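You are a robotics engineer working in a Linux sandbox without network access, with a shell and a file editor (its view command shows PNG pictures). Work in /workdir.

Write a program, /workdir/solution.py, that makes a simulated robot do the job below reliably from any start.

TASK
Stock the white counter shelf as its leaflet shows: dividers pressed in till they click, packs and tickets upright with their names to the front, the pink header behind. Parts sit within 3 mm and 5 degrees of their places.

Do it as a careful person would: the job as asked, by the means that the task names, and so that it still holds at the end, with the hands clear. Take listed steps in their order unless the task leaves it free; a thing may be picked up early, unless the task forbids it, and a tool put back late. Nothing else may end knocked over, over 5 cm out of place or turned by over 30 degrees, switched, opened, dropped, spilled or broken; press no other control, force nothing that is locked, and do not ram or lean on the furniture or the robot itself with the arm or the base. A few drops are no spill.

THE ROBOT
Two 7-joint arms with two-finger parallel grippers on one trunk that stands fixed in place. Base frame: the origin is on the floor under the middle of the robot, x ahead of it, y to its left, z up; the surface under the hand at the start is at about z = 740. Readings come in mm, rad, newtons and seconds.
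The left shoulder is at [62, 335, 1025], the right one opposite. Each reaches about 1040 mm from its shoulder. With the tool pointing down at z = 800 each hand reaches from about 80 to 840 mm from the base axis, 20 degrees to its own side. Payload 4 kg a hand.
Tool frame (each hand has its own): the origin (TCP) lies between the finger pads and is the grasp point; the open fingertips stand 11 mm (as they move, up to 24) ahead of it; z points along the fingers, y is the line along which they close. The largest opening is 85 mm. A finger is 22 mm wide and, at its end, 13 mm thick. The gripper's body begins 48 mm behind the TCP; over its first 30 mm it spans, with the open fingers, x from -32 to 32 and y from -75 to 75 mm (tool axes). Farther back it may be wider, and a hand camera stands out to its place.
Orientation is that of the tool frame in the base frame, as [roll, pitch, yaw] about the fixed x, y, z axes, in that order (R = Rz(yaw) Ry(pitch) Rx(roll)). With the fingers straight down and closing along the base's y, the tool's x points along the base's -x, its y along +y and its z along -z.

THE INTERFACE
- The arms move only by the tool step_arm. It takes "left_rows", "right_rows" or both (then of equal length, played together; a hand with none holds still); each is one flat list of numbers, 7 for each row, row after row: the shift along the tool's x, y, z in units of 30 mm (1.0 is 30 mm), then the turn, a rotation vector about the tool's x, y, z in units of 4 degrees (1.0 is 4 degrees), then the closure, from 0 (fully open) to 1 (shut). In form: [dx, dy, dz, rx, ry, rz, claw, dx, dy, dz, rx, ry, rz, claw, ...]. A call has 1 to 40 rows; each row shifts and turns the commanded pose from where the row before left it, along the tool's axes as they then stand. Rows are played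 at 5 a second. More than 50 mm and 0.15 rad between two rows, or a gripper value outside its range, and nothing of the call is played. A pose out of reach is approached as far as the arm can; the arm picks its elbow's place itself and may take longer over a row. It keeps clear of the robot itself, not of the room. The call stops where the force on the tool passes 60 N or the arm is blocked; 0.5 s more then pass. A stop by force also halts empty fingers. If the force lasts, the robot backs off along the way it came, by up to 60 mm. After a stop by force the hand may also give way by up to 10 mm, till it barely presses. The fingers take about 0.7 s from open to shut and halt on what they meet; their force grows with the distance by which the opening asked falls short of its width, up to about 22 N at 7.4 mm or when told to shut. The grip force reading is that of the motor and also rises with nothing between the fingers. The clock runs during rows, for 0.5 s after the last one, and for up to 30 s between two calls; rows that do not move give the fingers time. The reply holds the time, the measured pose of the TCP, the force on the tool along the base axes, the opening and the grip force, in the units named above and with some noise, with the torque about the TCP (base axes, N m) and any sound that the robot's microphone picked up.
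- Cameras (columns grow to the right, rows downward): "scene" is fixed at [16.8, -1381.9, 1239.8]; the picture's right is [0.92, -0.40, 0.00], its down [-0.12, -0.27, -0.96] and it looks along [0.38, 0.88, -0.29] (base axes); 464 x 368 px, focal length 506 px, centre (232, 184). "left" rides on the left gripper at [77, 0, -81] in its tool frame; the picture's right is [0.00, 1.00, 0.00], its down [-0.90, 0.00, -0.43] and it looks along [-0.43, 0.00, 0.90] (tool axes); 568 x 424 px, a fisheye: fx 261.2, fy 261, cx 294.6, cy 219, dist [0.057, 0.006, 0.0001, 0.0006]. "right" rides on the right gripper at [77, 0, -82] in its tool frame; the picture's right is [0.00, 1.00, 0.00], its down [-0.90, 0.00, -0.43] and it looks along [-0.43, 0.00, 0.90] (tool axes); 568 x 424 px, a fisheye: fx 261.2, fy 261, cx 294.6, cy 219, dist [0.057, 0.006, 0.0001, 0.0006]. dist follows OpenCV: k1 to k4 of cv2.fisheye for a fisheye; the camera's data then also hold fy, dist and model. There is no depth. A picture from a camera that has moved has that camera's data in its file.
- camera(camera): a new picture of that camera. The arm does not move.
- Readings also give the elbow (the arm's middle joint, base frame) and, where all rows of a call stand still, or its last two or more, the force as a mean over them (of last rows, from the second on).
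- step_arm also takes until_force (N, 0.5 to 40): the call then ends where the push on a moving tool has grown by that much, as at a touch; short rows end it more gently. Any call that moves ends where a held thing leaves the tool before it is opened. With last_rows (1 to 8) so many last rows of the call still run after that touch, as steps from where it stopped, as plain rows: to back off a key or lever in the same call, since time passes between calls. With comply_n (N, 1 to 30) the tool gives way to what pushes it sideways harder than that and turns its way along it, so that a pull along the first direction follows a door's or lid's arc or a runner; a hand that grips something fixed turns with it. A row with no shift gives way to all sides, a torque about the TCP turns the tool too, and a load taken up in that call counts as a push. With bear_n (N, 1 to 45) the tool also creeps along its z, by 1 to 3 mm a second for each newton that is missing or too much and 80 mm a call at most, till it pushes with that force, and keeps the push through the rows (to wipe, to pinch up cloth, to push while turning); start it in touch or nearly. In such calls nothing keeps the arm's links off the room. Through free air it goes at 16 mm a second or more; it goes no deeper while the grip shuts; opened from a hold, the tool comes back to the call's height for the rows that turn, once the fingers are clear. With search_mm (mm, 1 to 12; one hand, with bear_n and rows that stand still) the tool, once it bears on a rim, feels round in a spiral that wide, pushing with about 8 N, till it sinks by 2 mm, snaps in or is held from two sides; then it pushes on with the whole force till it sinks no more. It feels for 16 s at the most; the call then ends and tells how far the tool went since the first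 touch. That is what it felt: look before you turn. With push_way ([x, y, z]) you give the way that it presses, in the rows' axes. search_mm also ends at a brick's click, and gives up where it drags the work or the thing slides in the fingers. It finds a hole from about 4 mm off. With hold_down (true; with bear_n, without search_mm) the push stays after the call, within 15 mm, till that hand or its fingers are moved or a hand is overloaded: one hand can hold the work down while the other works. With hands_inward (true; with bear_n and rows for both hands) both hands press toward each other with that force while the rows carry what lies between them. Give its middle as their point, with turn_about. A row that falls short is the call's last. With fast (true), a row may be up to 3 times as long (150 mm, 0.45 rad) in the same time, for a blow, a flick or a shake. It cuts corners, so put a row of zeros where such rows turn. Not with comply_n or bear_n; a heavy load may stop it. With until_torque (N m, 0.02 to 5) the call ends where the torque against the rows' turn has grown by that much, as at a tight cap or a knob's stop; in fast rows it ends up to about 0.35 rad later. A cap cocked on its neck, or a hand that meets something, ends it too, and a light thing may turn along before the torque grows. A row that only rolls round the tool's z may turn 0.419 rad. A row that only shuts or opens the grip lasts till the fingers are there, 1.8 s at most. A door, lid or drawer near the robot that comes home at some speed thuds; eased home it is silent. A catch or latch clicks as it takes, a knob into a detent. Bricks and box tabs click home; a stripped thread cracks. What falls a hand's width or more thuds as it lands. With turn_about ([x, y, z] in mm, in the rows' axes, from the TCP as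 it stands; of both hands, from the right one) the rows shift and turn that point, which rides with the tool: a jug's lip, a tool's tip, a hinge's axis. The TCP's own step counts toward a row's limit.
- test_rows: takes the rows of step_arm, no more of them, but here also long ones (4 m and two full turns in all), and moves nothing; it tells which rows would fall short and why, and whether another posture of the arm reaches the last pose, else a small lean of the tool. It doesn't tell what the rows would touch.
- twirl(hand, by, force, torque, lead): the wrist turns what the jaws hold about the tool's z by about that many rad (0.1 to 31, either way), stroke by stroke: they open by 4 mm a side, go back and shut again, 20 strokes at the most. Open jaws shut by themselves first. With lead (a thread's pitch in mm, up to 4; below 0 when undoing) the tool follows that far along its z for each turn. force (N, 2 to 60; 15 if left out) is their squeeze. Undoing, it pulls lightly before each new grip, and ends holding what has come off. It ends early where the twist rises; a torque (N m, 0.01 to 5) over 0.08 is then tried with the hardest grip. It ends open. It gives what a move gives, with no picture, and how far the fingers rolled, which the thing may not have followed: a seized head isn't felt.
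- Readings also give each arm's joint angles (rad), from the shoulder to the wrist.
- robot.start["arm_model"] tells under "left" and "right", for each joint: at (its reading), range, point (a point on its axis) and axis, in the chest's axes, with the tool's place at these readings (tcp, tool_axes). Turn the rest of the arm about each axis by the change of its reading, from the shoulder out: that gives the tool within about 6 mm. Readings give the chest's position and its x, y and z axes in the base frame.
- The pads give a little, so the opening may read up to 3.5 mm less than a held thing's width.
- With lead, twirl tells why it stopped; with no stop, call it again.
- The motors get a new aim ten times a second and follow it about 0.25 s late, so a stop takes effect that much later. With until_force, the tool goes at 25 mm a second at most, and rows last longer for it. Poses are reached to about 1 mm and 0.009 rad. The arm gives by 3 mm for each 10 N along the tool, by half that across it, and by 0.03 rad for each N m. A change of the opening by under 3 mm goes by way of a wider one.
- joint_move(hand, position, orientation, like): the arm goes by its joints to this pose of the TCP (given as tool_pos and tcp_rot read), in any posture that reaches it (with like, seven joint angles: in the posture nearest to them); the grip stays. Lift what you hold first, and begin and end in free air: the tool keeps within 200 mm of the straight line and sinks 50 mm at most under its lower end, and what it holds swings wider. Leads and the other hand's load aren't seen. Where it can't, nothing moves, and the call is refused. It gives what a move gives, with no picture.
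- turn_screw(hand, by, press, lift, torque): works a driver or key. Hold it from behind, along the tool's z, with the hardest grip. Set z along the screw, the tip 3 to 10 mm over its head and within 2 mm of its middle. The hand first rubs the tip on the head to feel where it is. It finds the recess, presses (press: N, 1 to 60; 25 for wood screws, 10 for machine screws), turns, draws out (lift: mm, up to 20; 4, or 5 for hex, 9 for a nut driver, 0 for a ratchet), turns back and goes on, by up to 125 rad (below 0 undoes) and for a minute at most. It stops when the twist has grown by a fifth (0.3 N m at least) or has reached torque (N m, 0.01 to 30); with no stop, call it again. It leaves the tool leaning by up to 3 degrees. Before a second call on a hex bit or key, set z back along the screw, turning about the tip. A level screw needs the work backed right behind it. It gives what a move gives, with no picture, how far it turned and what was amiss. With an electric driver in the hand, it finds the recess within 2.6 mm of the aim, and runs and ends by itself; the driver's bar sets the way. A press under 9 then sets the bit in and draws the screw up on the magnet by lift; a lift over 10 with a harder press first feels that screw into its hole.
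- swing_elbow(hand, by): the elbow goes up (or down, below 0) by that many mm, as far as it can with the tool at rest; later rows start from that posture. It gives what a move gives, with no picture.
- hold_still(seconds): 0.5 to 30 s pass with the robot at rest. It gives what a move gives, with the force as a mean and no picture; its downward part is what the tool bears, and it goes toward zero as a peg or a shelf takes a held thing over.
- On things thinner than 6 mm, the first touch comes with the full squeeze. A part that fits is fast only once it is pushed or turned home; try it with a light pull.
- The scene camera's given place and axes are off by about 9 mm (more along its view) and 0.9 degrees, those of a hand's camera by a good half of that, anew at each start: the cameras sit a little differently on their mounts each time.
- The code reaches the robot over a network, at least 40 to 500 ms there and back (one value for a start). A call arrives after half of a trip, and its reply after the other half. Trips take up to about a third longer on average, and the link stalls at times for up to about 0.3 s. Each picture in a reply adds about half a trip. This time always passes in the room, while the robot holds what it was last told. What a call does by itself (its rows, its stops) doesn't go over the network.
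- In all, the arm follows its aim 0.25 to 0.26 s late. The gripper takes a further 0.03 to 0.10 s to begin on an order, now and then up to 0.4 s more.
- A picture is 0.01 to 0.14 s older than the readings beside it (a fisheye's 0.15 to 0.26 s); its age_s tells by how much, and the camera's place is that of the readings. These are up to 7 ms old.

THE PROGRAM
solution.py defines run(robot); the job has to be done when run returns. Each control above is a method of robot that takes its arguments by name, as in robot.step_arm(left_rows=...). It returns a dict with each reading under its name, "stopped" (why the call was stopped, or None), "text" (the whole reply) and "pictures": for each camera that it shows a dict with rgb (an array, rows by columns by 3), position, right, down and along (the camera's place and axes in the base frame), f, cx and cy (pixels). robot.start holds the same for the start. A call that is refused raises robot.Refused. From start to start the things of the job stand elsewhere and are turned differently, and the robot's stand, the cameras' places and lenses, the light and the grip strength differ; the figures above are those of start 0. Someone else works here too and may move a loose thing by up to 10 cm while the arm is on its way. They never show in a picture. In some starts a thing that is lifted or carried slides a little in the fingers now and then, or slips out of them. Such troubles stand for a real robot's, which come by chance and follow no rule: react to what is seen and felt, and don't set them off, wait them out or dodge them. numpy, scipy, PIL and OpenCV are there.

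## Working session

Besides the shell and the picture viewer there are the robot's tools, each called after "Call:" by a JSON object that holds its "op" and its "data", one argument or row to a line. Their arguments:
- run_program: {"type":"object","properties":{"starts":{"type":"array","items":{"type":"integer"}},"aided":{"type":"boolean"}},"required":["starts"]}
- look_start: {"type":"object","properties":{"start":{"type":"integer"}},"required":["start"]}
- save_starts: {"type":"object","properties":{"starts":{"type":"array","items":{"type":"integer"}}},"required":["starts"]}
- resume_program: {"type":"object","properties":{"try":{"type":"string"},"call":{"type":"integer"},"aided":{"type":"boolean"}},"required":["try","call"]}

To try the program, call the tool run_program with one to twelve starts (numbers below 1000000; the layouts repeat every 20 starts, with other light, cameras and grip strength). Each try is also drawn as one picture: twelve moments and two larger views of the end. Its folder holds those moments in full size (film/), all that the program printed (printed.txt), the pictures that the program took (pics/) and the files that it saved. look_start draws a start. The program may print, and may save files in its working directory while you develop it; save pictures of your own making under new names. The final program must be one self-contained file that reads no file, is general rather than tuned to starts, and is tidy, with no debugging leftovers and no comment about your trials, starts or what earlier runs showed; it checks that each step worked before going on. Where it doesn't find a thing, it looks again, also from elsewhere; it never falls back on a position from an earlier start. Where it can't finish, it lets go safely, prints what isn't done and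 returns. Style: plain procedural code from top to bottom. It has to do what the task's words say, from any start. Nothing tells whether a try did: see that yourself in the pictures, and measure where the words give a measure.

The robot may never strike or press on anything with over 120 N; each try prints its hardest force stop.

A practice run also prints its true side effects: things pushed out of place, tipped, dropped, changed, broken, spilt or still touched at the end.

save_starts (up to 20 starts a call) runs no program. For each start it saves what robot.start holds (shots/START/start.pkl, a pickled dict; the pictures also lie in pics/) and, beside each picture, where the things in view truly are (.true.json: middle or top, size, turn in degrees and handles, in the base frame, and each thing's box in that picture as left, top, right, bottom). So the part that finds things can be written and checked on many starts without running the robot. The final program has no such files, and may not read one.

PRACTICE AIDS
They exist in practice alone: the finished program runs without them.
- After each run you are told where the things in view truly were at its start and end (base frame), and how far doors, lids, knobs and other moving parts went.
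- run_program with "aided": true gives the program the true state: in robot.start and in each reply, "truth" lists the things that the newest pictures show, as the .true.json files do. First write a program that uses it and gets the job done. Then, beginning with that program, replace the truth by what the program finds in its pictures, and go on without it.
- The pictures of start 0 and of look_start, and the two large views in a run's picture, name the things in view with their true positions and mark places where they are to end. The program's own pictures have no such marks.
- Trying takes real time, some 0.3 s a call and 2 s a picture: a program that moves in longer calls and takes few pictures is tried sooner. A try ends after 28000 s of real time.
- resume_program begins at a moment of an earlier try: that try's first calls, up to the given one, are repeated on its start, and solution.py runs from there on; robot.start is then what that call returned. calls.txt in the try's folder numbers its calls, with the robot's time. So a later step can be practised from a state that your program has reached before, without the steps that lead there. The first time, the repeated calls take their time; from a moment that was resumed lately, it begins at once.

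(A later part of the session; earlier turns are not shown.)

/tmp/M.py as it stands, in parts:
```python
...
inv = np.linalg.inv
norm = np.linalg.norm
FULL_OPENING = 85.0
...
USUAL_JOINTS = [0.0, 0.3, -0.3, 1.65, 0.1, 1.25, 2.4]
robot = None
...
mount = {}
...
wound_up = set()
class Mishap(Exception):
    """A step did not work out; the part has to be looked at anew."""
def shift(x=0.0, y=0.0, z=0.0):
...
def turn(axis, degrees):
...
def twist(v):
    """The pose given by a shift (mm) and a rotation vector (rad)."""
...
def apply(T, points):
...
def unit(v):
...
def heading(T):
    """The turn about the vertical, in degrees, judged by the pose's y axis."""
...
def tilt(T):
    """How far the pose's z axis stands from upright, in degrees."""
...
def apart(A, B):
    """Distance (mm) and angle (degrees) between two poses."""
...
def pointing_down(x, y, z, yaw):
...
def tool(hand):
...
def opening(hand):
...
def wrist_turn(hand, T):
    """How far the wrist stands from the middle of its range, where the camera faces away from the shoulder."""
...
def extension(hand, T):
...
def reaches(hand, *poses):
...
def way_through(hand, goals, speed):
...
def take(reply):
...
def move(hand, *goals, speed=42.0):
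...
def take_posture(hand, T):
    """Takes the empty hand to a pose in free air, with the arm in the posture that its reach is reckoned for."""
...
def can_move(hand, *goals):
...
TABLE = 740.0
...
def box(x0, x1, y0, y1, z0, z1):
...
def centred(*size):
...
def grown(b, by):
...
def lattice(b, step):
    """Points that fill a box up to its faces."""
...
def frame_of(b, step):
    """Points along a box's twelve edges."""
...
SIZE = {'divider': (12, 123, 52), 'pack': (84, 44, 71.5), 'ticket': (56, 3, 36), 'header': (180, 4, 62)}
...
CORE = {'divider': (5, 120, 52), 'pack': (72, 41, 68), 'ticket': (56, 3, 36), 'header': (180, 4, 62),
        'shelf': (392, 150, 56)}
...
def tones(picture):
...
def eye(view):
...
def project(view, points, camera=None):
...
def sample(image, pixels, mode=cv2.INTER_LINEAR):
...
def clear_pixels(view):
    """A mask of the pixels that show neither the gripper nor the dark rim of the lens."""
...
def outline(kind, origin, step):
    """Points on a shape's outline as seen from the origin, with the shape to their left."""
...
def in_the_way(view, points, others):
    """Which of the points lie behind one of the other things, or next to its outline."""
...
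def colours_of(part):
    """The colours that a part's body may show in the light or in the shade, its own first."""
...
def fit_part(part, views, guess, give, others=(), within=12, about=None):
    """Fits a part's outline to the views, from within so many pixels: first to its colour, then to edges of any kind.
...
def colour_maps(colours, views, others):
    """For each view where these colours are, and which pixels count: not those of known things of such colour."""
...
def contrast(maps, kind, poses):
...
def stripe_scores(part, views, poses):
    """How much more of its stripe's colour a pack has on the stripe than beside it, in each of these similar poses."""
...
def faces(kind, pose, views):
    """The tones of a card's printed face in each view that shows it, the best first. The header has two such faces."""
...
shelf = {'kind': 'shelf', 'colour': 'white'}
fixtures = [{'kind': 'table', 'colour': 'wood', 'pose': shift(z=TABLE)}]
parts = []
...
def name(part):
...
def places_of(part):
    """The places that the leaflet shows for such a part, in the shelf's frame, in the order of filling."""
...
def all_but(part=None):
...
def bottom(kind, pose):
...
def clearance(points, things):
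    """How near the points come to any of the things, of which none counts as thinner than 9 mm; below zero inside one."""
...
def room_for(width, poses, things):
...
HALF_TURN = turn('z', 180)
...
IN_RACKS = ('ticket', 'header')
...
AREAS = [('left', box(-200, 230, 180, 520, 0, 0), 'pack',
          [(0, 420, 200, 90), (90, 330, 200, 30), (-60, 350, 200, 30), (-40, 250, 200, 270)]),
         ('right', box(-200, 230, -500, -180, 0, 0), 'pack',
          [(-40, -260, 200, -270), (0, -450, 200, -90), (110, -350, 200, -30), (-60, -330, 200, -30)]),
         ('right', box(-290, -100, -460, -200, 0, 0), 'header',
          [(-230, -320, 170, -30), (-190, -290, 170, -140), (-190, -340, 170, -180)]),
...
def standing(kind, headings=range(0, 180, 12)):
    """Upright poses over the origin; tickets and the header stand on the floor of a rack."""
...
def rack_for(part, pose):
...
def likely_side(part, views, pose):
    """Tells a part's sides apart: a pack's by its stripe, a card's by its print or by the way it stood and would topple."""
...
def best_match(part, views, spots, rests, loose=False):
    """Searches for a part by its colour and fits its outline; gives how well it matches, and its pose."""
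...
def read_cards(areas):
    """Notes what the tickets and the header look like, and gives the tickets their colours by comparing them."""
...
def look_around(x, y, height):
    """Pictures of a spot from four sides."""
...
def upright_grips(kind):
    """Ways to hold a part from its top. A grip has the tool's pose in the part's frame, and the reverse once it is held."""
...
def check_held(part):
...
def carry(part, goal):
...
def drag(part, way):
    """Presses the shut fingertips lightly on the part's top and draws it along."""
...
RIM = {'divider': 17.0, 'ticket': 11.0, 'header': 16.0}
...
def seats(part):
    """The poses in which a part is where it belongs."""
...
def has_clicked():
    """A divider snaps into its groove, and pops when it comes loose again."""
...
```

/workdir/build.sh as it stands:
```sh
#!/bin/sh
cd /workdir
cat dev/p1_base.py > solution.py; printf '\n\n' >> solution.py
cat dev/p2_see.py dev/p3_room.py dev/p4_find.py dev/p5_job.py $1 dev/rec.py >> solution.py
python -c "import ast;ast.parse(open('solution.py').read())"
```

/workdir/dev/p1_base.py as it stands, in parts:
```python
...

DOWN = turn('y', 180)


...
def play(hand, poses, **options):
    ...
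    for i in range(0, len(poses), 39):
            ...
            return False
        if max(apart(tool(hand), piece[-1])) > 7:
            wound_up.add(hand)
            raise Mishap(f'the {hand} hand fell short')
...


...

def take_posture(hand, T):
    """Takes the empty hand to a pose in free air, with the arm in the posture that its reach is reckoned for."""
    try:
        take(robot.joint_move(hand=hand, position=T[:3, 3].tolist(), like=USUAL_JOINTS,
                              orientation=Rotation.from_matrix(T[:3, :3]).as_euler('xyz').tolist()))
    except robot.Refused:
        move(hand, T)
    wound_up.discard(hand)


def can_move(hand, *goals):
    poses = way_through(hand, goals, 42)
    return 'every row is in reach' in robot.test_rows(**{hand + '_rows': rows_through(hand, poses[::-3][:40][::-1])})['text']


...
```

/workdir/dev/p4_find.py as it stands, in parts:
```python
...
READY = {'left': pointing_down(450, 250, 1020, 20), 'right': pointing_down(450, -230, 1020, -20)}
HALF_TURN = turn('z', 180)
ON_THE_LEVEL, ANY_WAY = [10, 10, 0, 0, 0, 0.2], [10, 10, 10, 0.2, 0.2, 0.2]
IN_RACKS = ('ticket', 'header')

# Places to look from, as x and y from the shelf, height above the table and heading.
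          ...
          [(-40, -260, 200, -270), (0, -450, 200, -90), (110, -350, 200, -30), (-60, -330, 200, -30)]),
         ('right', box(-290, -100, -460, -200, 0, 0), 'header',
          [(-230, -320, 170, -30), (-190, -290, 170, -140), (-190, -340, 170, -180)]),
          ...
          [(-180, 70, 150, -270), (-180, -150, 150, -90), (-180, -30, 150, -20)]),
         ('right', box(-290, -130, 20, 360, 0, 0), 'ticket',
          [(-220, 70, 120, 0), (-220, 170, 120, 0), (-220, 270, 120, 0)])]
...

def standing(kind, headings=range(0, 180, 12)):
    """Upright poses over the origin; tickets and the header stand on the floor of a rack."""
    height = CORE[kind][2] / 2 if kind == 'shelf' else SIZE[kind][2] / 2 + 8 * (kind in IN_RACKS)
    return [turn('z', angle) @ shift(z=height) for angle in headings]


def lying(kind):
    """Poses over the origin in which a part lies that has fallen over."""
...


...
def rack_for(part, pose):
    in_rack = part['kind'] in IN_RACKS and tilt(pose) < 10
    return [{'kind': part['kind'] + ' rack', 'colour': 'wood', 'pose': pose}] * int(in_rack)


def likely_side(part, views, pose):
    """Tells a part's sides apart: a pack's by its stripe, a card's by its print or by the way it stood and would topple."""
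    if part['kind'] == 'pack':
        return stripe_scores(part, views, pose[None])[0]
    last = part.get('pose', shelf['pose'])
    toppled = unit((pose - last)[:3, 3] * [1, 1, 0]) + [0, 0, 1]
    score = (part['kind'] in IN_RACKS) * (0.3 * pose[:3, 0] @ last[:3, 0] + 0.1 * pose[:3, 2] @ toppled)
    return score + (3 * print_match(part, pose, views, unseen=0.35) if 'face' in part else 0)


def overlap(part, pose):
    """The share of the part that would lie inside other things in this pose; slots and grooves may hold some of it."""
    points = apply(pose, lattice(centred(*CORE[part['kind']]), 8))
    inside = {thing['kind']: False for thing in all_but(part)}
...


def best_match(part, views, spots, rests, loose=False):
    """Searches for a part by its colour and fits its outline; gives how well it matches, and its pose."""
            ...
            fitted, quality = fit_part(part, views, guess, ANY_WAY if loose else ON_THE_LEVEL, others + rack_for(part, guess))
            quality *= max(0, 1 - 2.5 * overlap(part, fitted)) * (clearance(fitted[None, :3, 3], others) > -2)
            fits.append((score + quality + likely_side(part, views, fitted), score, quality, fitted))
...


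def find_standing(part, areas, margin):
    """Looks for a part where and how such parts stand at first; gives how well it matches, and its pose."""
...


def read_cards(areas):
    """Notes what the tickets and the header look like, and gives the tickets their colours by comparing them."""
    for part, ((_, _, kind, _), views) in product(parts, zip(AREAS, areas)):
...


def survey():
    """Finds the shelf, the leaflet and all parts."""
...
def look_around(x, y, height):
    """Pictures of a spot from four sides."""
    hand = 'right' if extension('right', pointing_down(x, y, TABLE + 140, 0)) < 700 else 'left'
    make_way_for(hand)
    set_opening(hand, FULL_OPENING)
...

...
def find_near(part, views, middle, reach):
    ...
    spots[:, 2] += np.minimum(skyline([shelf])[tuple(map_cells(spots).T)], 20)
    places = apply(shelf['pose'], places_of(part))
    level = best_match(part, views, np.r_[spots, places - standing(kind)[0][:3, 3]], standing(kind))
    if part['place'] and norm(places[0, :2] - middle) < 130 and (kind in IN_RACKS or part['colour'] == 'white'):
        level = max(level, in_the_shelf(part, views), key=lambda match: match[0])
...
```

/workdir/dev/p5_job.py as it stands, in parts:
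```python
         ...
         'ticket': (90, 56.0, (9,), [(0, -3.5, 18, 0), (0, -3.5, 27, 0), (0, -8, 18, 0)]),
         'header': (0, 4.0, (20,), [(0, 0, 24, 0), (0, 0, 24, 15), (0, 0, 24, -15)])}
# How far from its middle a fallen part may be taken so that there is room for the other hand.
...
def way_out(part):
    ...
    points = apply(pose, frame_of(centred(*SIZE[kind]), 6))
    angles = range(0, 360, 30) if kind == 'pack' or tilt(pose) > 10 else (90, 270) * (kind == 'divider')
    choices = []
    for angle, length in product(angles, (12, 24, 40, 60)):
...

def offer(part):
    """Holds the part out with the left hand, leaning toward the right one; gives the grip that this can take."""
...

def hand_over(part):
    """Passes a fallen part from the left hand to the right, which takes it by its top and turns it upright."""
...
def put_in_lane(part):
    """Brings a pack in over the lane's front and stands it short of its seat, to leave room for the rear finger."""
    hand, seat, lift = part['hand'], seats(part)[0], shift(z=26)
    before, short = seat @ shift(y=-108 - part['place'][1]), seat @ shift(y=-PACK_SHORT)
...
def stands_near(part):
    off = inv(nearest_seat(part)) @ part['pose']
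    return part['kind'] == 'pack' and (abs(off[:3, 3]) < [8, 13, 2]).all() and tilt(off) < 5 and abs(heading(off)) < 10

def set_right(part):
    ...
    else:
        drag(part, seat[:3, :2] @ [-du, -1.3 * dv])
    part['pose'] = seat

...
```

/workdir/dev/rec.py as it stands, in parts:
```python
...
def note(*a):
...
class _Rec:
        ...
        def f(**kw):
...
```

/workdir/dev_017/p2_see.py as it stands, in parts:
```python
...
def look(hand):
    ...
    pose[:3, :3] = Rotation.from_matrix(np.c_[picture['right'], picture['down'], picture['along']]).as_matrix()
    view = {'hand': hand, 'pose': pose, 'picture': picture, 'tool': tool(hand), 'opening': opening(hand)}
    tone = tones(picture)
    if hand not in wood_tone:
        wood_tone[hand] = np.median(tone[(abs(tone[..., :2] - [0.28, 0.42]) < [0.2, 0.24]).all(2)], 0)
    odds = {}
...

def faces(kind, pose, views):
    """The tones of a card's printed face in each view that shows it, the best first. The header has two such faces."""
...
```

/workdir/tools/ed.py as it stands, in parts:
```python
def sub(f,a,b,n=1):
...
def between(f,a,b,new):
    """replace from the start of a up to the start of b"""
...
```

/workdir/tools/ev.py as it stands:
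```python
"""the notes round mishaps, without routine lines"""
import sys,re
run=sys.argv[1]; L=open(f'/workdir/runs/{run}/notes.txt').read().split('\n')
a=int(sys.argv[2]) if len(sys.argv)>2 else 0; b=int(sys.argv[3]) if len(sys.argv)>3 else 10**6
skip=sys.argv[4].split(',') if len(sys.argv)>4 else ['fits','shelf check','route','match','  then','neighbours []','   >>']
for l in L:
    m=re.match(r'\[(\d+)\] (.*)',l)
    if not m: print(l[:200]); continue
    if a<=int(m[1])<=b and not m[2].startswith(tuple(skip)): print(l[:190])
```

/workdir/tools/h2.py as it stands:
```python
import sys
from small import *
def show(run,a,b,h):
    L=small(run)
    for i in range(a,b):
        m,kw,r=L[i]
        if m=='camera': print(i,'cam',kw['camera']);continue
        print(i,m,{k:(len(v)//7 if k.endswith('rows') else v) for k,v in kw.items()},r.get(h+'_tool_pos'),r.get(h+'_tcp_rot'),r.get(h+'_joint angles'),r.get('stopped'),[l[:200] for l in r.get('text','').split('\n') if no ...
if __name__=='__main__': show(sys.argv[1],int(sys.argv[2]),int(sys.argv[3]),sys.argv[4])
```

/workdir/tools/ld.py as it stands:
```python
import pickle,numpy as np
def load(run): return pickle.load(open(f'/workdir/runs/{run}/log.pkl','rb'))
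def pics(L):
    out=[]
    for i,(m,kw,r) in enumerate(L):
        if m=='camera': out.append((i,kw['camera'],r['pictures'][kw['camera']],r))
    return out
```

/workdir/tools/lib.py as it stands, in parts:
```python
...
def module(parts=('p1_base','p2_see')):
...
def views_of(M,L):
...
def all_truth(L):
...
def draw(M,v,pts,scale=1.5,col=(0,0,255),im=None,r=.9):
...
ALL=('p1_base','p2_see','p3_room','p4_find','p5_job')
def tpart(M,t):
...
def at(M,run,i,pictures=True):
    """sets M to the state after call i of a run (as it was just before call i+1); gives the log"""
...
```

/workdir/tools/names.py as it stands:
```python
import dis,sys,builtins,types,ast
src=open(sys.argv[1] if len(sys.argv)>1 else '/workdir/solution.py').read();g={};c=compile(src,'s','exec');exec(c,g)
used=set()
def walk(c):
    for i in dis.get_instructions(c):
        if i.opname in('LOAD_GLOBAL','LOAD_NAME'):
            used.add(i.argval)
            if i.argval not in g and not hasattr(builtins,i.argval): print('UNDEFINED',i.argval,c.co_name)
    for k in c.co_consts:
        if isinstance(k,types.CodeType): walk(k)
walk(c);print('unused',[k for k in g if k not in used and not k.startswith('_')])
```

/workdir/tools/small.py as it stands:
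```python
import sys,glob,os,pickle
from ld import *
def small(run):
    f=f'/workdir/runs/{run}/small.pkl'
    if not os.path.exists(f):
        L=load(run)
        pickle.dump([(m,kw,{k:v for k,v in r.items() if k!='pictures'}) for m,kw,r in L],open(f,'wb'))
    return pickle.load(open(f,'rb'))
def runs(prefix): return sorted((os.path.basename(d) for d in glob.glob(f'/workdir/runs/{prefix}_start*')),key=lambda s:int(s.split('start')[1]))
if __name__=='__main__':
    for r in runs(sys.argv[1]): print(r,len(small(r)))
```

```bash
cd /workdir/tools; python ev.py 021_start11 191 275 "fits,shelf check,  then,match"; python h2.py 021_start11 192 213 left | cut -c1-330
```

```text
[191] neighbours [('blue ticket', np.float64(0.91), [0.6, 0.4])]
[191] again divider [352.01, -185.35, 747.84] 98.42 79.7 0.91 T[-35.8, -152.2, -30.4] y-7 t0
[195] hover divider [-0.15, 2.44, -0.88] -0.01 0.88 0.9 T[-35.6, -154.7, -29.4] y-7 t0
[198] closed divider left [-0.16, -0.07, 3.45] 52.4 [-2.3, 2.4, 15.8]
[198] route divider [406.09, -65.09] 46.0 89.5 89.5
[199] MISHAP the left hand fell short
[201] route divider [420.54, -65.09] 89.5 46.0 46.0
[209] set down True [-5.02, -0.95, 0.56] T[-31.0, -192.9, 14.5] y-8 t0
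[223] neighbours [('blue ticket', np.float64(0.85), [0.6, 0.4])]
[223] again divider [321.85, -239.8, 744.2] 97.52 97.61 0.94 T[-35.8, -189.7, 11.5] y-7 t0
[228] hover divider [0.29, 0.12, -2.15] 0.03 0.95 0.94 T[-36.1, -189.7, 14.3] y-6 t0
[231] closed divider left [0.05, -0.25, 1.26] 52.5 [-0.6, 1.5, 10.1]
[231] route divider [420.54, -65.09] 46.0 89.5 89.5
[232]    >> stopped in row 17 (left hand): the held thing left the tool; the commanded pose is now the []
[232] MISHAP the part slipped out of the fingers
[249] neighbours [('blue ticket', np.float64(0.87), [0.7, 0.3])]
[249] again divider [359.94, -168.48, 748.17] 91.22 91.86 0.83 T[-33.4, -146.2, -34.8] y-0 t0
[258] again divider [359.66, -168.75, 747.96] 91.05 90.62 0.82 T[-34.0, -146.6, -33.3] y-0 t0
[262] hover divider [0.03, 0.34, -1.81] -0.0 0.96 0.69 T[-34.0, -146.9, -31.6] y-0 t0
[265] closed divider left [-0.21, 0.1, 0.09] 51.9 [-0.7, 1.0, 2.5]
[265] route divider [420.54, -65.09] 46.0 89.5 89.5
[270] meeting [420.0, -20.0, 850.0] 0 [0.0, -20.0, 22.0] -138.1 -41.61
[274] closed divider right [0.28, 0.33, 0.37] 3.3 [0.2, -1.2, 0.3]

192 step_arm {'right_rows': 17} [330.1, 430.3, 1018.0] [-3.136, 0.007, -2.18] [0.391, -0.044, 0.733, 1.988, 0.031, 1.178, 2.508] None []
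193 step_arm {'left_rows': 2} [330.1, 430.4, 1018.0] [-3.136, 0.007, -2.18] [0.391, -0.044, 0.733, 1.988, 0.031, 1.178, 2.508] None []
194 step_arm {'left_rows': 34} [391.1, -180.6, 794.2] [-3.14, 0.002, 0.148] [1.241, 0.99, 0.531, 1.192, -0.497, 1.087, -0.831] None []
195 cam left
196 step_arm {'left_rows': 22, 'until_force': 5} [389.6, -180.0, 757.7] [3.14, 0.007, 0.147] [1.23, 1.035, 0.503, 1.216, -0.517, 1.016, -0.812] None []
197 step_arm {'left_rows': 3} [389.5, -180.8, 757.6] [-3.142, 0.003, 0.148] [1.232, 1.038, 0.504, 1.213, -0.515, 1.016, -0.817] None []
198 step_arm {'left_rows': 2} [390.3, -182.2, 760.6] [-3.142, 0.002, 0.148] [1.234, 1.037, 0.506, 1.206, -0.513, 1.025, -0.822] None []
199 step_arm {'left_rows': 36} [460.5, -11.6, 849.6] [-3.138, 0.007, 0.149] [1.021, 0.754, 0.548, 1.504, -0.436, 1.014, -0.506] None []
200 step_arm {'left_rows': 2} [460.4, -11.5, 849.4] [-3.138, 0.007, 0.149] [1.021, 0.754, 0.548, 1.504, -0.436, 1.014, -0.504] None []
201 step_arm {'left_rows': 7} [459.2, -11.6, 880.5] [-3.138, 0.007, 0.149] [1.03, 0.71, 0.562, 1.475, -0.407, 1.082, -0.529] None []
202 step_arm {'left_rows': 38} [359.6, -237.0, 781.3] [3.14, -0.002, 0.148] [1.299, 1.075, 0.525, 1.033, -0.503, 1.147, -0.956] None []
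203 step_arm {'left_rows': 6, 'until_force': 5} [358.7, -236.0, 768.0] [3.14, -0.002, 0.148] [1.299, 1.089, 0.518, 1.047, -0.508, 1.119, -0.953] None []
204 step_arm {'left_rows': 3} [358.7, -235.9, 769.4] [3.14, -0.002, 0.148] [1.299, 1.087, 0.518, 1.047, -0.506, 1.121, -0.953] None []
205 step_arm {'left_rows': 2} [358.3, -236.2, 768.4] [-3.136, 0.006, 0.15] [1.293, 1.094, 0.515, 1.033, -0.508, 1.134, -0.955] None []
206 step_arm {'left_rows': 3} [359.2, -236.0, 769.8] [3.14, -0.002, 0.148] [1.299, 1.087, 0.518, 1.044, -0.506, 1.122, -0.953] None []
207 step_arm {'left_rows': 2} [359.2, -235.9, 768.3] [3.141, -0.002, 0.148] [1.299, 1.089, 0.517, 1.045, -0.506, 1.121, -0.953] None []
208 step_arm {'left_rows': 21, 'until_force': 3} [360.5, -235.8, 760.9] [3.14, 0.0, 0.15] [1.292, 1.101, 0.511, 1.044, -0.508, 1.11, -0.951] stopped in row 11 (left hand): the force on the tool changed by as much as was asked; the commanded pose now lies on the row's line, as far along as the tool got ["stopped in row 11 (left h
209 step_arm {'left_rows': 14, 'until_force': 3} [360.0, -235.3, 760.9] [3.141, 0.0, 0.15] [1.293, 1.1, 0.51, 1.047, -0.508, 1.108, -0.949] stopped in row 5 (left hand): the force on the tool changed by as much as was asked; the commanded pose now lies on the row's line, as far along as the tool got ["stopped in row 5 (left hand
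210 step_arm {'left_rows': 2} [360.0, -235.4, 760.8] [3.141, -0.002, 0.148] [1.293, 1.1, 0.51, 1.047, -0.508, 1.108, -0.949] None []
211 step_arm {'left_rows': 9} [361.2, -235.3, 799.3] [3.14, -0.002, 0.148] [1.292, 1.049, 0.518, 1.023, -0.483, 1.176, -0.965] None []
212 step_arm {'left_rows': 34} [327.2, 429.2, 1019.8] [-3.142, 0.002, -2.18] [0.883, -0.113, 1.159, 1.993, 0.113, 1.196, 2.412] None []
```

```bash
cd /workdir; cp -r dev dev_021; cd tools; cat ed.py; cat > e1.py <<'E'
from ed import *
sub(p1,"""        if max(apart(tool(hand), piece[-1])) > 7:
""","""        if np.any(np.greater(apart(tool(hand), piece[-1]), (13, 6))):
""")
between(p1,"def take_posture","def can_move",'''def take_posture(hand, T):
    """Takes the empty hand to a pose in free air, with the arm in the posture that its reach is reckoned for."""
    for rise, fraction in product((0, 80), (0, 0.5, 1)):
        by_way_of = shift(z=rise) @ T @ turn('z', fraction * wrist_turn(hand, T))
        with suppress(robot.Refused):
            take(robot.joint_move(hand=hand, position=by_way_of[:3, 3].tolist(), like=USUAL_JOINTS,
                                  orientation=Rotation.from_matrix(by_way_of[:3, :3]).as_euler('xyz').tolist()))
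            break
    move(hand, T)
    wound_up.discard(hand)


''')
between(p2,"def faces","\0",'''def faces(part, pose, views):
    """The tones of a part's printed face in each view that shows it, the best first. The header has two such faces."""
    width, thickness, height = CORE[part['kind']]
    x, z = np.meshgrid(np.linspace(-0.43, 0.43, 49) * width, np.linspace(0.42, -0.14, 21) * height)
    found = []
    for view, side in product(views, [pose, pose @ HALF_TURN][:1 + (part['kind'] == 'header')]):
        origin = apply(inv(side), eye(view)[:3, 3])
        points = apply(side, np.dstack([x, np.full_like(x, -thickness / 2), z]))
        pixels = project(view, points)
        if unit(origin)[1] < -0.2 and sample(clear_pixels(view), pixels, cv2.INTER_NEAREST).mean() > 0.85:
            if in_the_way(view, points[::5, ::6].reshape(-1, 3), [other for other in parts if other is not part]).mean() < 0.15:
                found.append((origin[1] / norm(origin) ** 3, sample(view['tones'], pixels)))
    return [face for _, face in sorted(found, key=lambda item: item[0])]


def print_match(part, pose, views, unseen=0.0):
    """How well the print that a part shows in this pose agrees with the print that it showed at first."""
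    prints = [cv2.GaussianBlur(face[..., 2], (0, 0), 1.2) - cv2.GaussianBlur(face[..., 2], (0, 0), 6)
              for face in [part['face']] + faces(part, pose, views)]
    return max((cv2.matchTemplate(seen, prints[0][2:-2, 2:-2], cv2.TM_CCOEFF_NORMED).max() for seen in prints[1:]), default=unseen)
''')
sub(p2,"""    view = {'hand': hand, 'pose': pose, 'picture': picture, 'tool': tool(hand), 'opening': opening(hand)}
    tone = tones(picture)
""","""    tone = tones(picture)
    view = {'hand': hand, 'pose': pose, 'picture': picture, 'tones': tone, 'tool': tool(hand), 'opening': opening(hand)}
""")
sub(p4,"HALF_TURN = turn('z', 180)\n","")
sub(p1,"DOWN = turn('y', 180)\n","DOWN, HALF_TURN = turn('y', 180), turn('z', 180)\n")
sub(p4,"IN_RACKS = ('ticket', 'header')\n","IN_RACKS, RACK_FLOOR, RACK_PITCH = ('ticket', 'header'), 8.0, 75.0\n")
sub(p4,"box(-290, -100, -460, -200, 0, 0), 'header'","box(-290, -100, -460, -200, RACK_FLOOR, RACK_FLOOR), 'header'")
sub(p4,"box(-290, -130, 20, 360, 0, 0), 'ticket'","box(-290, -130, 20, 360, RACK_FLOOR, RACK_FLOOR), 'ticket'")
between(p4,"def standing","def lying",'''def standing(kind, headings=range(0, 180, 12)):
    """Upright poses over the origin."""
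    return [turn('z', angle) @ shift(z=SIZE.get(kind, CORE[kind])[2] / 2) for angle in headings]


''')
sub(p4,"""    in_rack = part['kind'] in IN_RACKS and tilt(pose) < 10
""","""    in_rack = part['kind'] in IN_RACKS and tilt(pose) < 10 and abs(bottom(part['kind'], pose) - TABLE - RACK_FLOOR) < 1.5
""")
between(p4,"def likely_side","def overlap",'''def likely_side(part, views, pose):
    """Tells a part's sides apart by its print, by a pack's stripe, and by the way it stood and would topple."""
    last = part.get('pose', shelf['pose'])
    toppled = unit((pose - last)[:3, 3] * [1, 1, 0]) + [0, 0, 1]
    score = 0.1 * pose[:3, 0] @ last[:3, 0] + 0.03 * pose[:3, 2] @ toppled
    if 'face' in part:
        score += print_match(part, pose, views, unseen=0.35)
    if part['kind'] == 'pack':
        return score * ('pose' in part) + stripe_scores(part, views, pose[None])[0]
    return 3 * score * (part['kind'] in IN_RACKS)


''')
between(p4,"def find_standing","def survey",'''def next_in_rack(part, views):
    """The tickets stand in a row, so each further one is looked for beside those already found."""
    known = [other['pose'] for other in parts if other['kind'] == 'ticket']
    maps, matches = colour_maps(colours_of(part), views, all_but(part)), [(0, known[0])]
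    for guess in [pose @ shift(side * RACK_PITCH) for pose in known for side in (-1, 1)]:
        if min(apart(guess, pose)[0] for pose in known) > RACK_PITCH / 2:
            pose, quality = fit_part(part, views, guess, [1, 1, 0, 0, 0, 0.01], all_but(part) + rack_for(part, guess), within=3)
            matches.append((np.sqrt(max(0, contrast(maps, 'ticket', pose[None])[0]) * quality), pose))
    note('row', np.array([match[0] for match in matches]))
    return max(matches, key=lambda match: match[0])


def find_standing(part, areas, margin):
    """Looks for a part where and how such parts stand at first; gives how well it matches, and its pose."""
    kind = part['kind']
    if kind == 'ticket' and not margin and any(other['kind'] == kind for other in parts):
        return next_in_rack(part, areas[-1])
    spread, step = (12, 6) if kind in IN_RACKS else (48, 12) if kind == 'divider' and not margin else (90, 12)
    rests = standing(kind, range(-90 - spread, -89 + spread, step))
    matches = [best_match(part, views, lattice(grown(area, [margin, margin, 0]) + shelf['pose'][:3, 3], 4 if kind == 'ticket' else 7), rests)
               for (_, area, there, _), views in zip(AREAS, areas) if there == kind]
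    return max(matches, key=lambda match: match[0])


def read_prints(areas):
    """Notes what the printed faces look like, and gives the tickets their colours by comparing them."""
    for part in [part for part in parts if part['kind'] != 'divider']:
        views = [view for (_, _, kind, _), views in zip(AREAS, areas) if kind == part['kind'] for view in views]
        seen = faces(part, part['pose'], views)
        if not seen and part['kind'] in IN_RACKS:
            seen = faces(part, part['pose'], look_around(*part['pose'][:2, 3], 130))
        if seen:
            part['face'] = seen[0]
    tickets = [part for part in parts if part['kind'] == 'ticket']
    for colour, weights in (('yellow', [0, 1, 0]), ('blue', [-1, -1, 0]), ('white', [0, 0, 1]), ('black', [0, 0, -1])):
        tickets.sort(key=lambda ticket: ticket['face'].mean((0, 1)) @ weights)
        tickets.pop()['colour'] = colour


''')
sub(p4,"    read_cards(areas)\n","    read_prints(areas)\n")
sub(p4,"""    hand = 'right' if extension('right', pointing_down(x, y, TABLE + 140, 0)) < 700 else 'left'
""","""    hand = 'right' if y < 0 or extension('right', pointing_down(x, y, TABLE + 140, 0)) < 700 else 'left'
""")
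sub(p4,"""    places = apply(shelf['pose'], places_of(part))
    level = best_match(part, views, np.r_[spots, places - standing(kind)[0][:3, 3]], standing(kind))
""","""    places = np.array([*apply(shelf['pose'], places_of(part)), *(f['pose'][:3, 3] for f in fixtures if f['kind'] == kind + ' rack')])
    level = best_match(part, views, np.r_[spots, places - standing(kind)[0][:3, 3]], standing(kind))
""")
sub(p5,"""'header': (0, 4.0, (20,), [(0, 0, 24, 0), (0, 0, 24, 15), (0, 0, 24, -15)])}""",
"""'header': (0, 4.0, (20, 9), [(0, 0, 24, 0), (0, 0, 38, 0)] + [(x, 0, z, 0) for x in (24, -24, 48, -48) for z in (24, 38)])}""")
sub(p5,"""    A standing card cannot be drawn along, a standing divider only lengthwise.\"\"\"""","""    A standing divider can only be drawn lengthwise; a standing card only by its face, which lays it down.\"\"\"""")
sub(p5,"""else (90, 270) * (kind == 'divider')
""","""else (90, 270)
""")
sub(p5,"""and tilt(off) < 5 and abs(heading(off)) < 10""","""and tilt(off) < 5 and abs(heading(off)) < 4""")
sub(p5,"""        drag(part, seat[:3, :2] @ [-du, -1.3 * dv])
""","""        way = seat[:3, :2] @ [-du, -1.2 * dv]
        drag(part, way + 0.6 * unit(way))
""")
sub(p5,"seats(part)[0], shift(z=26)","seats(part)[0], shift(z=31)")
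between(p5,"def offer","def hand_over",'''def room_on_way(part, goals):
    """How near the hand and the part that it holds come to other things on the way through these poses of the tool."""
    poses = way_through(part['hand'], goals, 25)
    load = np.array([apply(T @ part['held'], frame_of(centred(*SIZE[part['kind']]), 15)) for T in poses])
    return min(room_for(FULL_OPENING, poses, all_but(part)), clearance(load.reshape(-1, 3), all_but(part)))


def offer(part):
    """Holds the part out with the left hand, leaning toward the right one; gives the grip that this can take."""
    left = inv(part['held'])
    grips = sorted(upright_grips(part['kind']), key=lambda grip: grip['cost'] - min(apart(grip['pose'], left)[0], 58))
    grips = [grip for grip in grips if np.allclose(grip['pose'][:3, 3], grips[0]['pose'][:3, 3]) and grip['cost'] == grips[0]['cost']]
    pose = shift(max(420, shelf['pose'][0, 3] - 140), -20, TABLE + 110)
    carry(part, shift(*(pose - part['pose'])[:3, 3]) @ part['pose'])
    for height, azimuth in product((110, 150, 200), (0, -20, 20, -40, 40)):
        ways = apply(turn('z', azimuth), [[0, -1, -1], [0, 1, -1]])
        pose[2, 3], pose[:3, :3] = TABLE + height, Rotation.align_vectors(unit(ways), [left[:3, 2], [0, 0, -1]])[0].as_matrix()
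        stops = shift(z=pose[2, 3] - part['pose'][2, 3]) @ tool('left'), pose @ left
        if not (reaches('left', *stops) and room_on_way(part, stops) > 10 and can_move('left', *stops)):
            continue
        for grip in sorted(grips, key=lambda grip: abs(wrist_turn('right', pose @ grip['pose']))):
            T = pose @ grip['pose']
            if room_for(FULL_OPENING, [T], all_but(part)) > 12 and reaches('right', T):
                move('left', *stops, speed=25)
                check_held(part)
                if can_move('right', T @ shift(z=-80), T):
                    note('meeting', pose[:3, 3], azimuth, grip['pose'][:3, 3], wrist_turn('left', stops[1]), wrist_turn('right', T))
                    return grip
    raise Mishap(f'the hands cannot pass the {name(part)}')


''')
E
python e1.py; cd ..; ./build.sh; python tools/names.py
```

```text
def sub(f,a,b,n=1):
    s=open(f).read(); assert s.count(a)>=1,(f,a); assert n==0 or s.count(a)==n,(f,a,s.count(a)); open(f,'w').write(s.replace(a,b))
def between(f,a,b,new):
    """replace from the start of a up to the start of b"""
    s=open(f).read(); i=s.index(a); j=s.index(b,i+1) if b else len(s); open(f,'w').write(s[:i]+new+s[j:])
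p1,p2,p3,p4,p5=['/workdir/dev/'+n+'.py' for n in('p1_base','p2_see','p3_room','p4_find','p5_job')]
unused []Traceback (most recent call last):
  File "/workdir/tools/e1.py", line 18, in <module>
    between(p2,"def faces","\0",'''def faces(part, pose, views):
    ~~~~~~~^^^^^^^^^^^^^^^^^^^^^^^^^^^^^^^^^^^^^^^^^^^^^^^^^^^^^
        """The tones of a part's printed face in each view that shows it, the best first. The header has two such faces."""
        ^^^^^^^^^^^^^^^^^^^^^^^^^^^^^^^^^^^^^^^^^^^^^^^^^^^^^^^^^^^^^^^^^^^^^^^^^^^^^^^^^^^^^^^^^^^^^^^^^^^^^^^^^^^^^^^^^^^
    ...<17 lines>...
        return max((cv2.matchTemplate(seen, prints[0][2:-2, 2:-2], cv2.TM_CCOEFF_NORMED).max() for seen in prints[1:]), default=unseen)
        ^^^^^^^^^^^^^^^^^^^^^^^^^^^^^^^^^^^^^^^^^^^^^^^^^^^^^^^^^^^^^^^^^^^^^^^^^^^^^^^^^^^^^^^^^^^^^^^^^^^^^^^^^^^^^^^^^^^^^^^^^^^^^^^
    ''')
    ^^^^
  File "/workdir/tools/ed.py", line 5, in between
    s=open(f).read(); i=s.index(a); j=s.index(b,i+1) if b else len(s); open(f,'w').write(s[:i]+new+s[j:])
                                      ~~~~~~~^^^^^^^
ValueError: substring not found
```

```bash
cd /workdir; cp dev_021/p*.py dev/; cd tools; sed -i 's/between(p2,"def faces","\\0",/between(p2,"def faces",None,/' e1.py; cat >> e1.py <<'E'
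sub(p4,"""        return print_match(part, guess, views), guess
""","""        return max([(print_match(part, guess @ shift(y=dv), views), guess @ shift(y=dv)) for dv in (0, 6.7)], key=lambda match: match[0])
""")
sub(p5,"""        if (gap < 7.5 or has_clicked()) if kind == 'divider' else -2.8 < gap < max(RIM[kind] - 2.5, rim - RIM[kind] + 3, touched - 7):
""","""        lowest, highest = np.clip(touched - 13, -6, -2.8), max(RIM[kind] - 2.5, rim - RIM[kind] + 3, touched - 7)
        if (gap < 7.5 or has_clicked()) if kind == 'divider' else lowest < gap < highest:
""".replace("np.clip(touched - 13, -6, -2.8)","-2.8 - 3 * (touched > 4)"))
E
python e1.py; cd ..; ./build.sh; python tools/names.py; cd tools; cat > t33.py <<'E'
"""offline: the tickets of recorded surveys"""
from lib import *
M=module(ALL);N=[];M.note=lambda *a:N.append(a)
for run in sys.argv[1:]:
    M.parts.clear();N.clear()
    import re,ast
    L=load(run)[:66];V=views_of(M,L)
    for line in open(f'/workdir/runs/{run}/notes.txt'):
        m=re.match(r'\[\d+\] shelf (left|right) (\[.*?\]) (\S+) (\S+) (\[.*?\]) (\[.*?\])',line)
        if m and float(m[4])>.74:
            M.mount[m[1]]=M.twist(np.r_[ast.literal_eval(m[5]),np.array(ast.literal_eval(m[6]))/1000]);S=M.shift(*ast.literal_eval(m[2]),740)@M.turn('z',float(m[3]))
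    for v in V: v.pop('clear',None)
    M.shelf['pose']=S;M.fixtures[1:]=[M.shelf]
    P=[p for p in (tpart(M,t) for t in all_truth(L[:59])) if p]
    M.parts[:]=[p for p in P if p['kind']=='pack']
    W=V[10:27];areas=[W[:4],W[4:8],W[8:11],W[11:14],W[14:17]];out=[]
    for k in range(4):
        part={'kind':'ticket','colour':'mixed','place':None,'hand':None,'done':False}
        m,part['pose']=M.find_standing(part,areas,0)
        x=min([x for x in P if x['kind']=='ticket'],key=lambda x:M.apart(x['pose'],part['pose'])[0]);D=M.inv(x['pose'])@part['pose']
        out.append('%s %.2f (%.1f %.1f %.1f)'%(x['colour'],m,D[0,3],D[1,3],M.heading(D)))
        M.parts.append(part);M.fixtures.extend(M.rack_for(part,part['pose']))
    print(run,' | '.join(out),'false', max(sorted(a[1])[-2] for a in N if a[0]=='row' ).round(2), sorted([a for a in N if a[0]=='row'][-1][1])[-2].round(2),flush=True)
E
export OMP_NUM_THREADS=1 OPENBLAS_NUM_THREADS=1; (python t33.py $(cd ../runs; ls -d 021_* 017_*) > /tmp/a.txt 2>&1 &  python t33.py $(cd ../runs; ls -d 016_* 015_*) > /tmp/b.txt 2>&1; wait); cat /tmp/a.txt /tmp/b.txt
```

```text
unused []
017_start10 blue 0.72 (0.6 -0.3 0.4) | white 0.53 (-0.6 -2.9 0.1) | black 0.68 (0.3 -0.7 -0.1) | yellow 0.71 (0.2 -0.2 -0.4) false 0.0 0.0
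017_start12 blue 0.73 (-0.1 0.7 0.6) | white 0.51 (-1.1 -2.1 -0.0) | black 0.42 (-0.8 -0.6 1.0) | yellow 0.39 (-0.7 -2.0 0.1) false 0.0 0.0
017_start15 blue 0.90 (1.0 0.7 0.5) | white 0.87 (0.8 0.5 0.3) | black 0.73 (0.6 0.1 -0.0) | yellow 0.75 (0.7 0.3 -0.3) false 0.1 0.1
017_start16 white 0.88 (0.7 -0.5 0.3) | blue 0.86 (0.9 -0.4 0.1) | black 0.67 (0.5 -0.9 0.2) | yellow 0.80 (0.5 -0.5 0.0) false 0.67 0.1
017_start18 blue 0.90 (-0.6 -0.4 0.3) | white 0.87 (-0.8 -0.7 0.2) | black 0.65 (-1.0 -0.9 -0.1) | yellow 0.78 (-0.5 -0.9 -0.4) false 0.0 0.0
017_start19 blue 0.91 (-0.3 -0.1 0.6) | white 0.83 (-0.3 -0.4 0.3) | black 0.72 (-0.2 -0.6 -0.1) | yellow 0.75 (-0.3 -0.6 -0.3) false 0.0 0.0
017_start2 blue 0.62 (-0.7 -1.4 2.5) | white 0.59 (-0.5 -2.6 0.7) | black 0.42 (0.2 -2.1 0.5) | yellow 0.70 (-0.0 -0.1 -0.1) false 0.0 0.0
017_start26 white 0.90 (0.8 -0.0 0.1) | blue 0.87 (1.1 -0.1 0.4) | black 0.65 (0.6 -0.2 -0.0) | yellow 0.79 (0.8 -0.0 -0.5) false 0.65 0.15
017_start4 black 0.81 (0.8 -0.5 -0.5) | white 0.79 (0.7 0.3 -0.4) | yellow 0.76 (0.8 -0.2 -0.2) | blue 0.67 (1.1 0.1 0.3) false 0.76 0.0
017_start7 blue 0.87 (1.3 0.5 0.6) | white 0.69 (1.1 -2.5 0.3) | black 0.39 (1.5 -2.1 0.6) | yellow 0.60 (3.3 -2.6 0.4) false 0.0 0.0
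017_start8 white 0.92 (0.7 -0.5 -0.0) | blue 0.89 (1.0 -0.5 0.2) | black 0.65 (0.5 -0.7 -0.3) | yellow 0.81 (0.5 -0.6 -0.1) false 0.65 0.0
017_start9 blue 0.88 (0.5 0.6 0.5) | white 0.86 (0.2 0.5 0.2) | black 0.72 (0.2 0.1 -0.1) | yellow 0.78 (0.2 0.3 -0.2) false 0.0 0.0
021_start0 blue 0.92 (-0.2 0.3 0.3) | white 0.88 (-0.4 0.2 0.3) | black 0.70 (-1.2 -0.5 0.2) | yellow 0.66 (-0.3 0.0 -0.0) false 0.0 0.0
021_start1 white 0.89 (0.9 -0.4 0.2) | blue 0.84 (1.3 -0.0 0.4) | black 0.72 (0.4 -1.4 0.4) | yellow 0.81 (1.0 -0.5 -0.0) false 0.72 0.0
021_start11 blue 0.80 (0.4 0.7 0.5) | white 0.57 (-0.4 -1.9 0.2) | black 0.35 (0.4 -1.4 1.6) | yellow 0.42 (0.4 -2.1 0.4) false 0.15 0.15
021_start3 white 0.83 (0.7 -0.5 -0.0) | blue 0.82 (1.2 -0.3 0.5) | black 0.63 (-0.0 -0.5 -0.9) | yellow 0.70 (0.9 -0.6 -0.5) false 0.63 0.0
Traceback (most recent call last):
  File "/workdir/tools/t33.py", line 7, in <module>
    L=load(run)[:66];V=views_of(M,L)
      ~~~~^^^^^
  File "/workdir/tools/ld.py", line 2, in load
    def load(run): return pickle.load(open(f'/workdir/runs/{run}/log.pkl','rb'))
                                      ~~~~^^^^^^^^^^^^^^^^^^^^^^^^^^^^^^^^^^^^^
FileNotFoundError: [Errno 2] No such file or directory: '/workdir/runs/015_start0/log.pkl'
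```

```bash
cd /workdir/tools; cat > t31.py <<'E'
from lib import *
M=module(ALL)
ims=[]
for run in ('021_start3','021_start11'):
    L=at(M,run,62);V=views(M,L,0,61)[24:27]
    P=[p for p in (tpart(M,t) for t in all_truth(L[:59])) if p and p['kind']=='ticket']
    for v in V[1:2]:
        for flag in (0,1):
            im=cv2.resize(np.clip(v['picture']['rgb'][...,::-1]*1.6,0,255).astype(np.uint8),None,fx=4,fy=4,interpolation=cv2.INTER_CUBIC)
            for p in P*flag:
                pts,_=M.outline('ticket',M.apply(M.inv(p['pose']),M.eye(v)[:3,3]),4);im=draw(M,v,M.apply(p['pose'],pts),scale=4,im=im)
            ims.append(im[640:900,380:2080])
cv2.imwrite('/workdir/view/a.png',np.vstack(ims))
E
python t31.py
```

```text
(no output)
```

View /workdir/view/a.png

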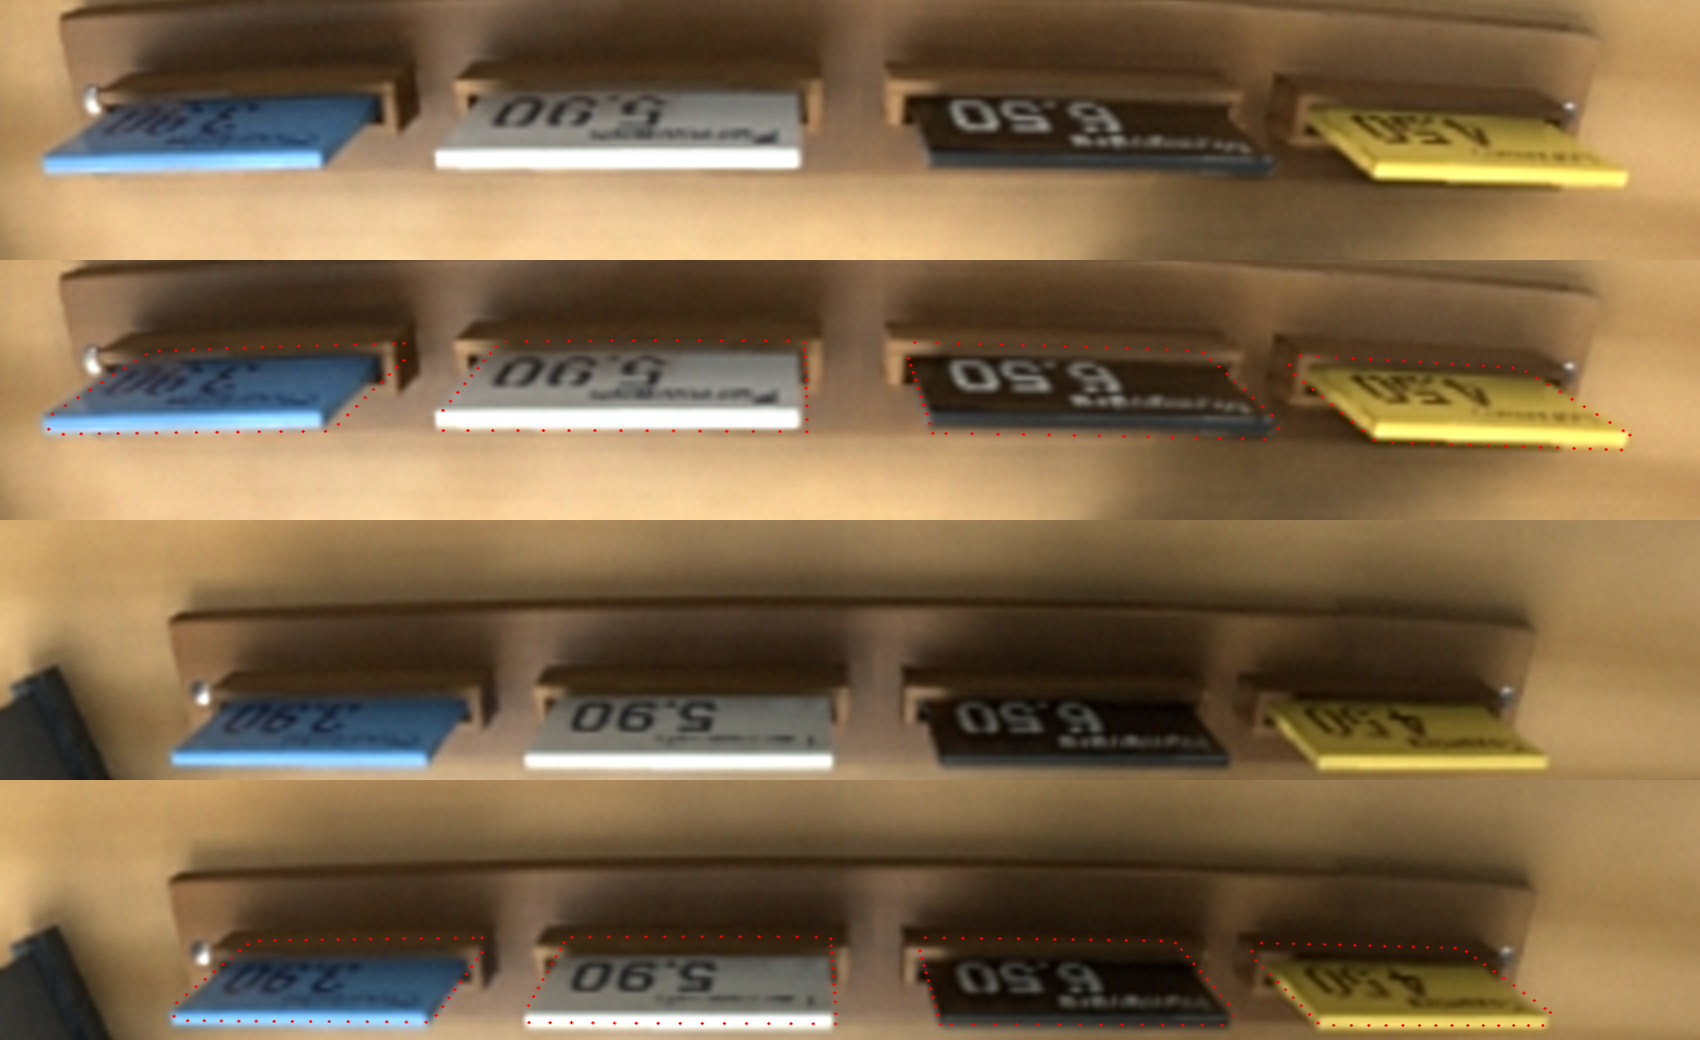

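```bash
cd /workdir/tools; cat > e2.py <<'E'
from ed import *
sub(p4,"def best_match(",'''def fit_card(part, views, pose):
    """A standing card's outline and crease are easily taken for each other, so it is fitted from several starts."""
    others = all_but(part) + rack_for(part, pose)
    fits = [fit_part(part, views, pose @ shift(y=dv), [2, 2, 0, 0, 0, 0.03], others, within=2) for dv in (0, 1.5, -1.5, 3, -3)]
    return max(fits, key=lambda fit: fit[1])


def best_match(''')
sub(p4,"""            quality *= max(0, 1 - 2.5""","""            if part['kind'] in IN_RACKS and not loose:
                fitted, quality = fit_card(part, views, fitted)
            quality *= max(0, 1 - 2.5""")
sub(p4,"""            pose, quality = fit_part(part, views, guess, [1, 1, 0, 0, 0, 0.01], all_but(part) + rack_for(part, guess), within=3)
""","""            pose, quality = fit_card(part, views, guess)
""")
E
python e2.py; export OMP_NUM_THREADS=1 OPENBLAS_NUM_THREADS=1; (python t33.py $(cd ../runs; ls -d 021_* 017_start1*) > /tmp/a.txt 2>&1 &  python t33.py $(cd ../runs; ls -d 017_start[2-9]*; for d in 016_*; do [ -f $d/log.pkl ] && echo $d; done) > /tmp/b.txt 2>&1; wait); cat /tmp/a.txt /tmp/b.txt; df -h /workdir | tail -1
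```

```text
017_start10 blue 0.82 (0.7 -0.2 0.4) | white 0.72 (-0.5 -0.2 0.0) | black 0.63 (0.2 -0.5 -0.4) | yellow 0.72 (0.1 -0.0 -0.3) false 0.0 0.0
017_start12 blue 0.83 (-0.2 0.8 0.3) | white 0.71 (-0.4 0.7 0.1) | black 0.60 (-0.6 0.6 -0.4) | yellow 0.59 (-0.7 1.0 -0.2) false 0.0 0.0
017_start15 blue 0.90 (1.0 0.8 0.5) | white 0.86 (0.8 0.6 0.1) | black 0.65 (0.6 0.0 0.1) | yellow 0.75 (0.6 0.5 -0.1) false 0.08 0.08
017_start16 white 0.89 (0.7 -0.4 0.2) | blue 0.87 (0.9 -0.4 0.2) | black 0.60 (0.4 -0.8 0.4) | yellow 0.81 (0.5 -0.5 0.2) false 0.6 0.1
017_start18 blue 0.90 (-0.6 -0.5 0.1) | white 0.87 (-0.8 -0.6 0.2) | black 0.61 (-0.9 -0.8 -0.2) | yellow 0.78 (-0.5 -0.9 0.0) false 0.0 0.0
017_start19 blue 0.91 (-0.3 -0.1 0.4) | white 0.83 (-0.3 -0.3 0.3) | black 0.69 (-0.3 -0.5 -0.1) | yellow 0.77 (-0.3 -0.4 0.0) false 0.0 0.0
021_start0 white 0.92 (-0.4 0.1 0.4) | blue 0.90 (-0.2 0.2 0.4) | black 0.66 (-1.2 -0.7 0.7) | yellow 0.66 (-0.3 -0.0 0.1) false 0.66 0.0
021_start1 white 0.90 (0.9 -0.3 0.1) | blue 0.85 (1.3 -0.0 0.4) | black 0.65 (0.4 -1.6 0.7) | yellow 0.82 (0.9 -0.4 0.1) false 0.65 0.07
021_start11 blue 0.85 (0.4 0.9 0.2) | white 0.76 (-0.1 0.7 -0.1) | black 0.60 (0.1 0.5 -0.5) | yellow 0.64 (0.3 0.7 -0.1) false 0.14 0.14
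021_start3 white 0.86 (0.7 -0.4 0.3) | blue 0.84 (1.2 -0.3 0.5) | black 0.57 (0.2 -0.5 -0.3) | yellow 0.70 (0.9 -0.5 -0.3) false 0.57 0.0
017_start2 blue 0.85 (0.1 0.5 0.2) | white 0.75 (-0.2 0.3 0.2) | black 0.66 (-0.3 0.1 -0.4) | yellow 0.72 (-0.1 0.2 -0.0) false 0.0 0.0
017_start26 white 0.91 (0.8 0.0 0.0) | blue 0.89 (1.1 0.0 0.3) | black 0.61 (0.5 -0.4 0.4) | yellow 0.80 (0.8 0.0 -0.3) false 0.61 0.14
017_start4 white 0.84 (0.8 0.4 0.0) | black 0.74 (0.8 -0.4 -0.2) | yellow 0.75 (0.7 0.0 0.1) | blue 0.73 (1.2 0.4 0.3) false 0.73 0.0
017_start7 blue 0.89 (1.3 0.5 0.4) | white 0.83 (0.3 0.4 0.2) | black 0.57 (1.2 0.0 -0.5) | yellow 0.81 (1.1 0.5 0.0) false 0.0 0.0
017_start8 white 0.91 (0.8 -0.5 0.2) | blue 0.88 (1.0 -0.4 0.2) | black 0.58 (0.6 -1.6 1.8) | yellow 0.77 (0.6 -0.7 0.0) false 0.58 0.0
017_start9 blue 0.90 (0.5 0.7 0.5) | white 0.85 (0.1 0.6 0.0) | black 0.69 (0.2 0.2 -0.1) | yellow 0.79 (0.2 0.4 -0.0) false 0.0 0.0
016_start1 white 0.91 (1.2 -0.3 0.0) | blue 0.84 (1.4 -0.2 0.1) | black 0.67 (0.7 -1.4 0.6) | yellow 0.82 (1.1 -0.3 0.1) false 0.67 0.0
016_start10 white 0.79 (-0.5 -0.3 -0.0) | blue 0.71 (0.7 -0.2 0.3) | black 0.61 (0.2 -0.3 -0.5) | yellow 0.73 (0.3 -0.3 -0.1) false 0.61 0.0
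016_start14 white 0.91 (1.1 0.3 0.2) | blue 0.89 (1.1 0.5 0.5) | black 0.61 (0.8 -0.6 0.6) | yellow 0.75 (1.4 0.0 0.1) false 0.61 0.0
016_start17 white 0.92 (0.5 -0.5 0.3) | blue 0.89 (0.9 -0.4 0.5) | black 0.61 (0.3 -0.7 -0.6) | yellow 0.68 (0.6 -0.5 -0.0) false 0.61 0.0
016_start24 blue 0.80 (0.6 1.3 0.2) | white 0.74 (0.3 1.1 0.4) | black 0.60 (0.3 0.6 -0.2) | yellow 0.67 (0.2 0.8 0.2) false 0.19 0.19
/dev/vda        252G  4.9G   77G   6% /
```

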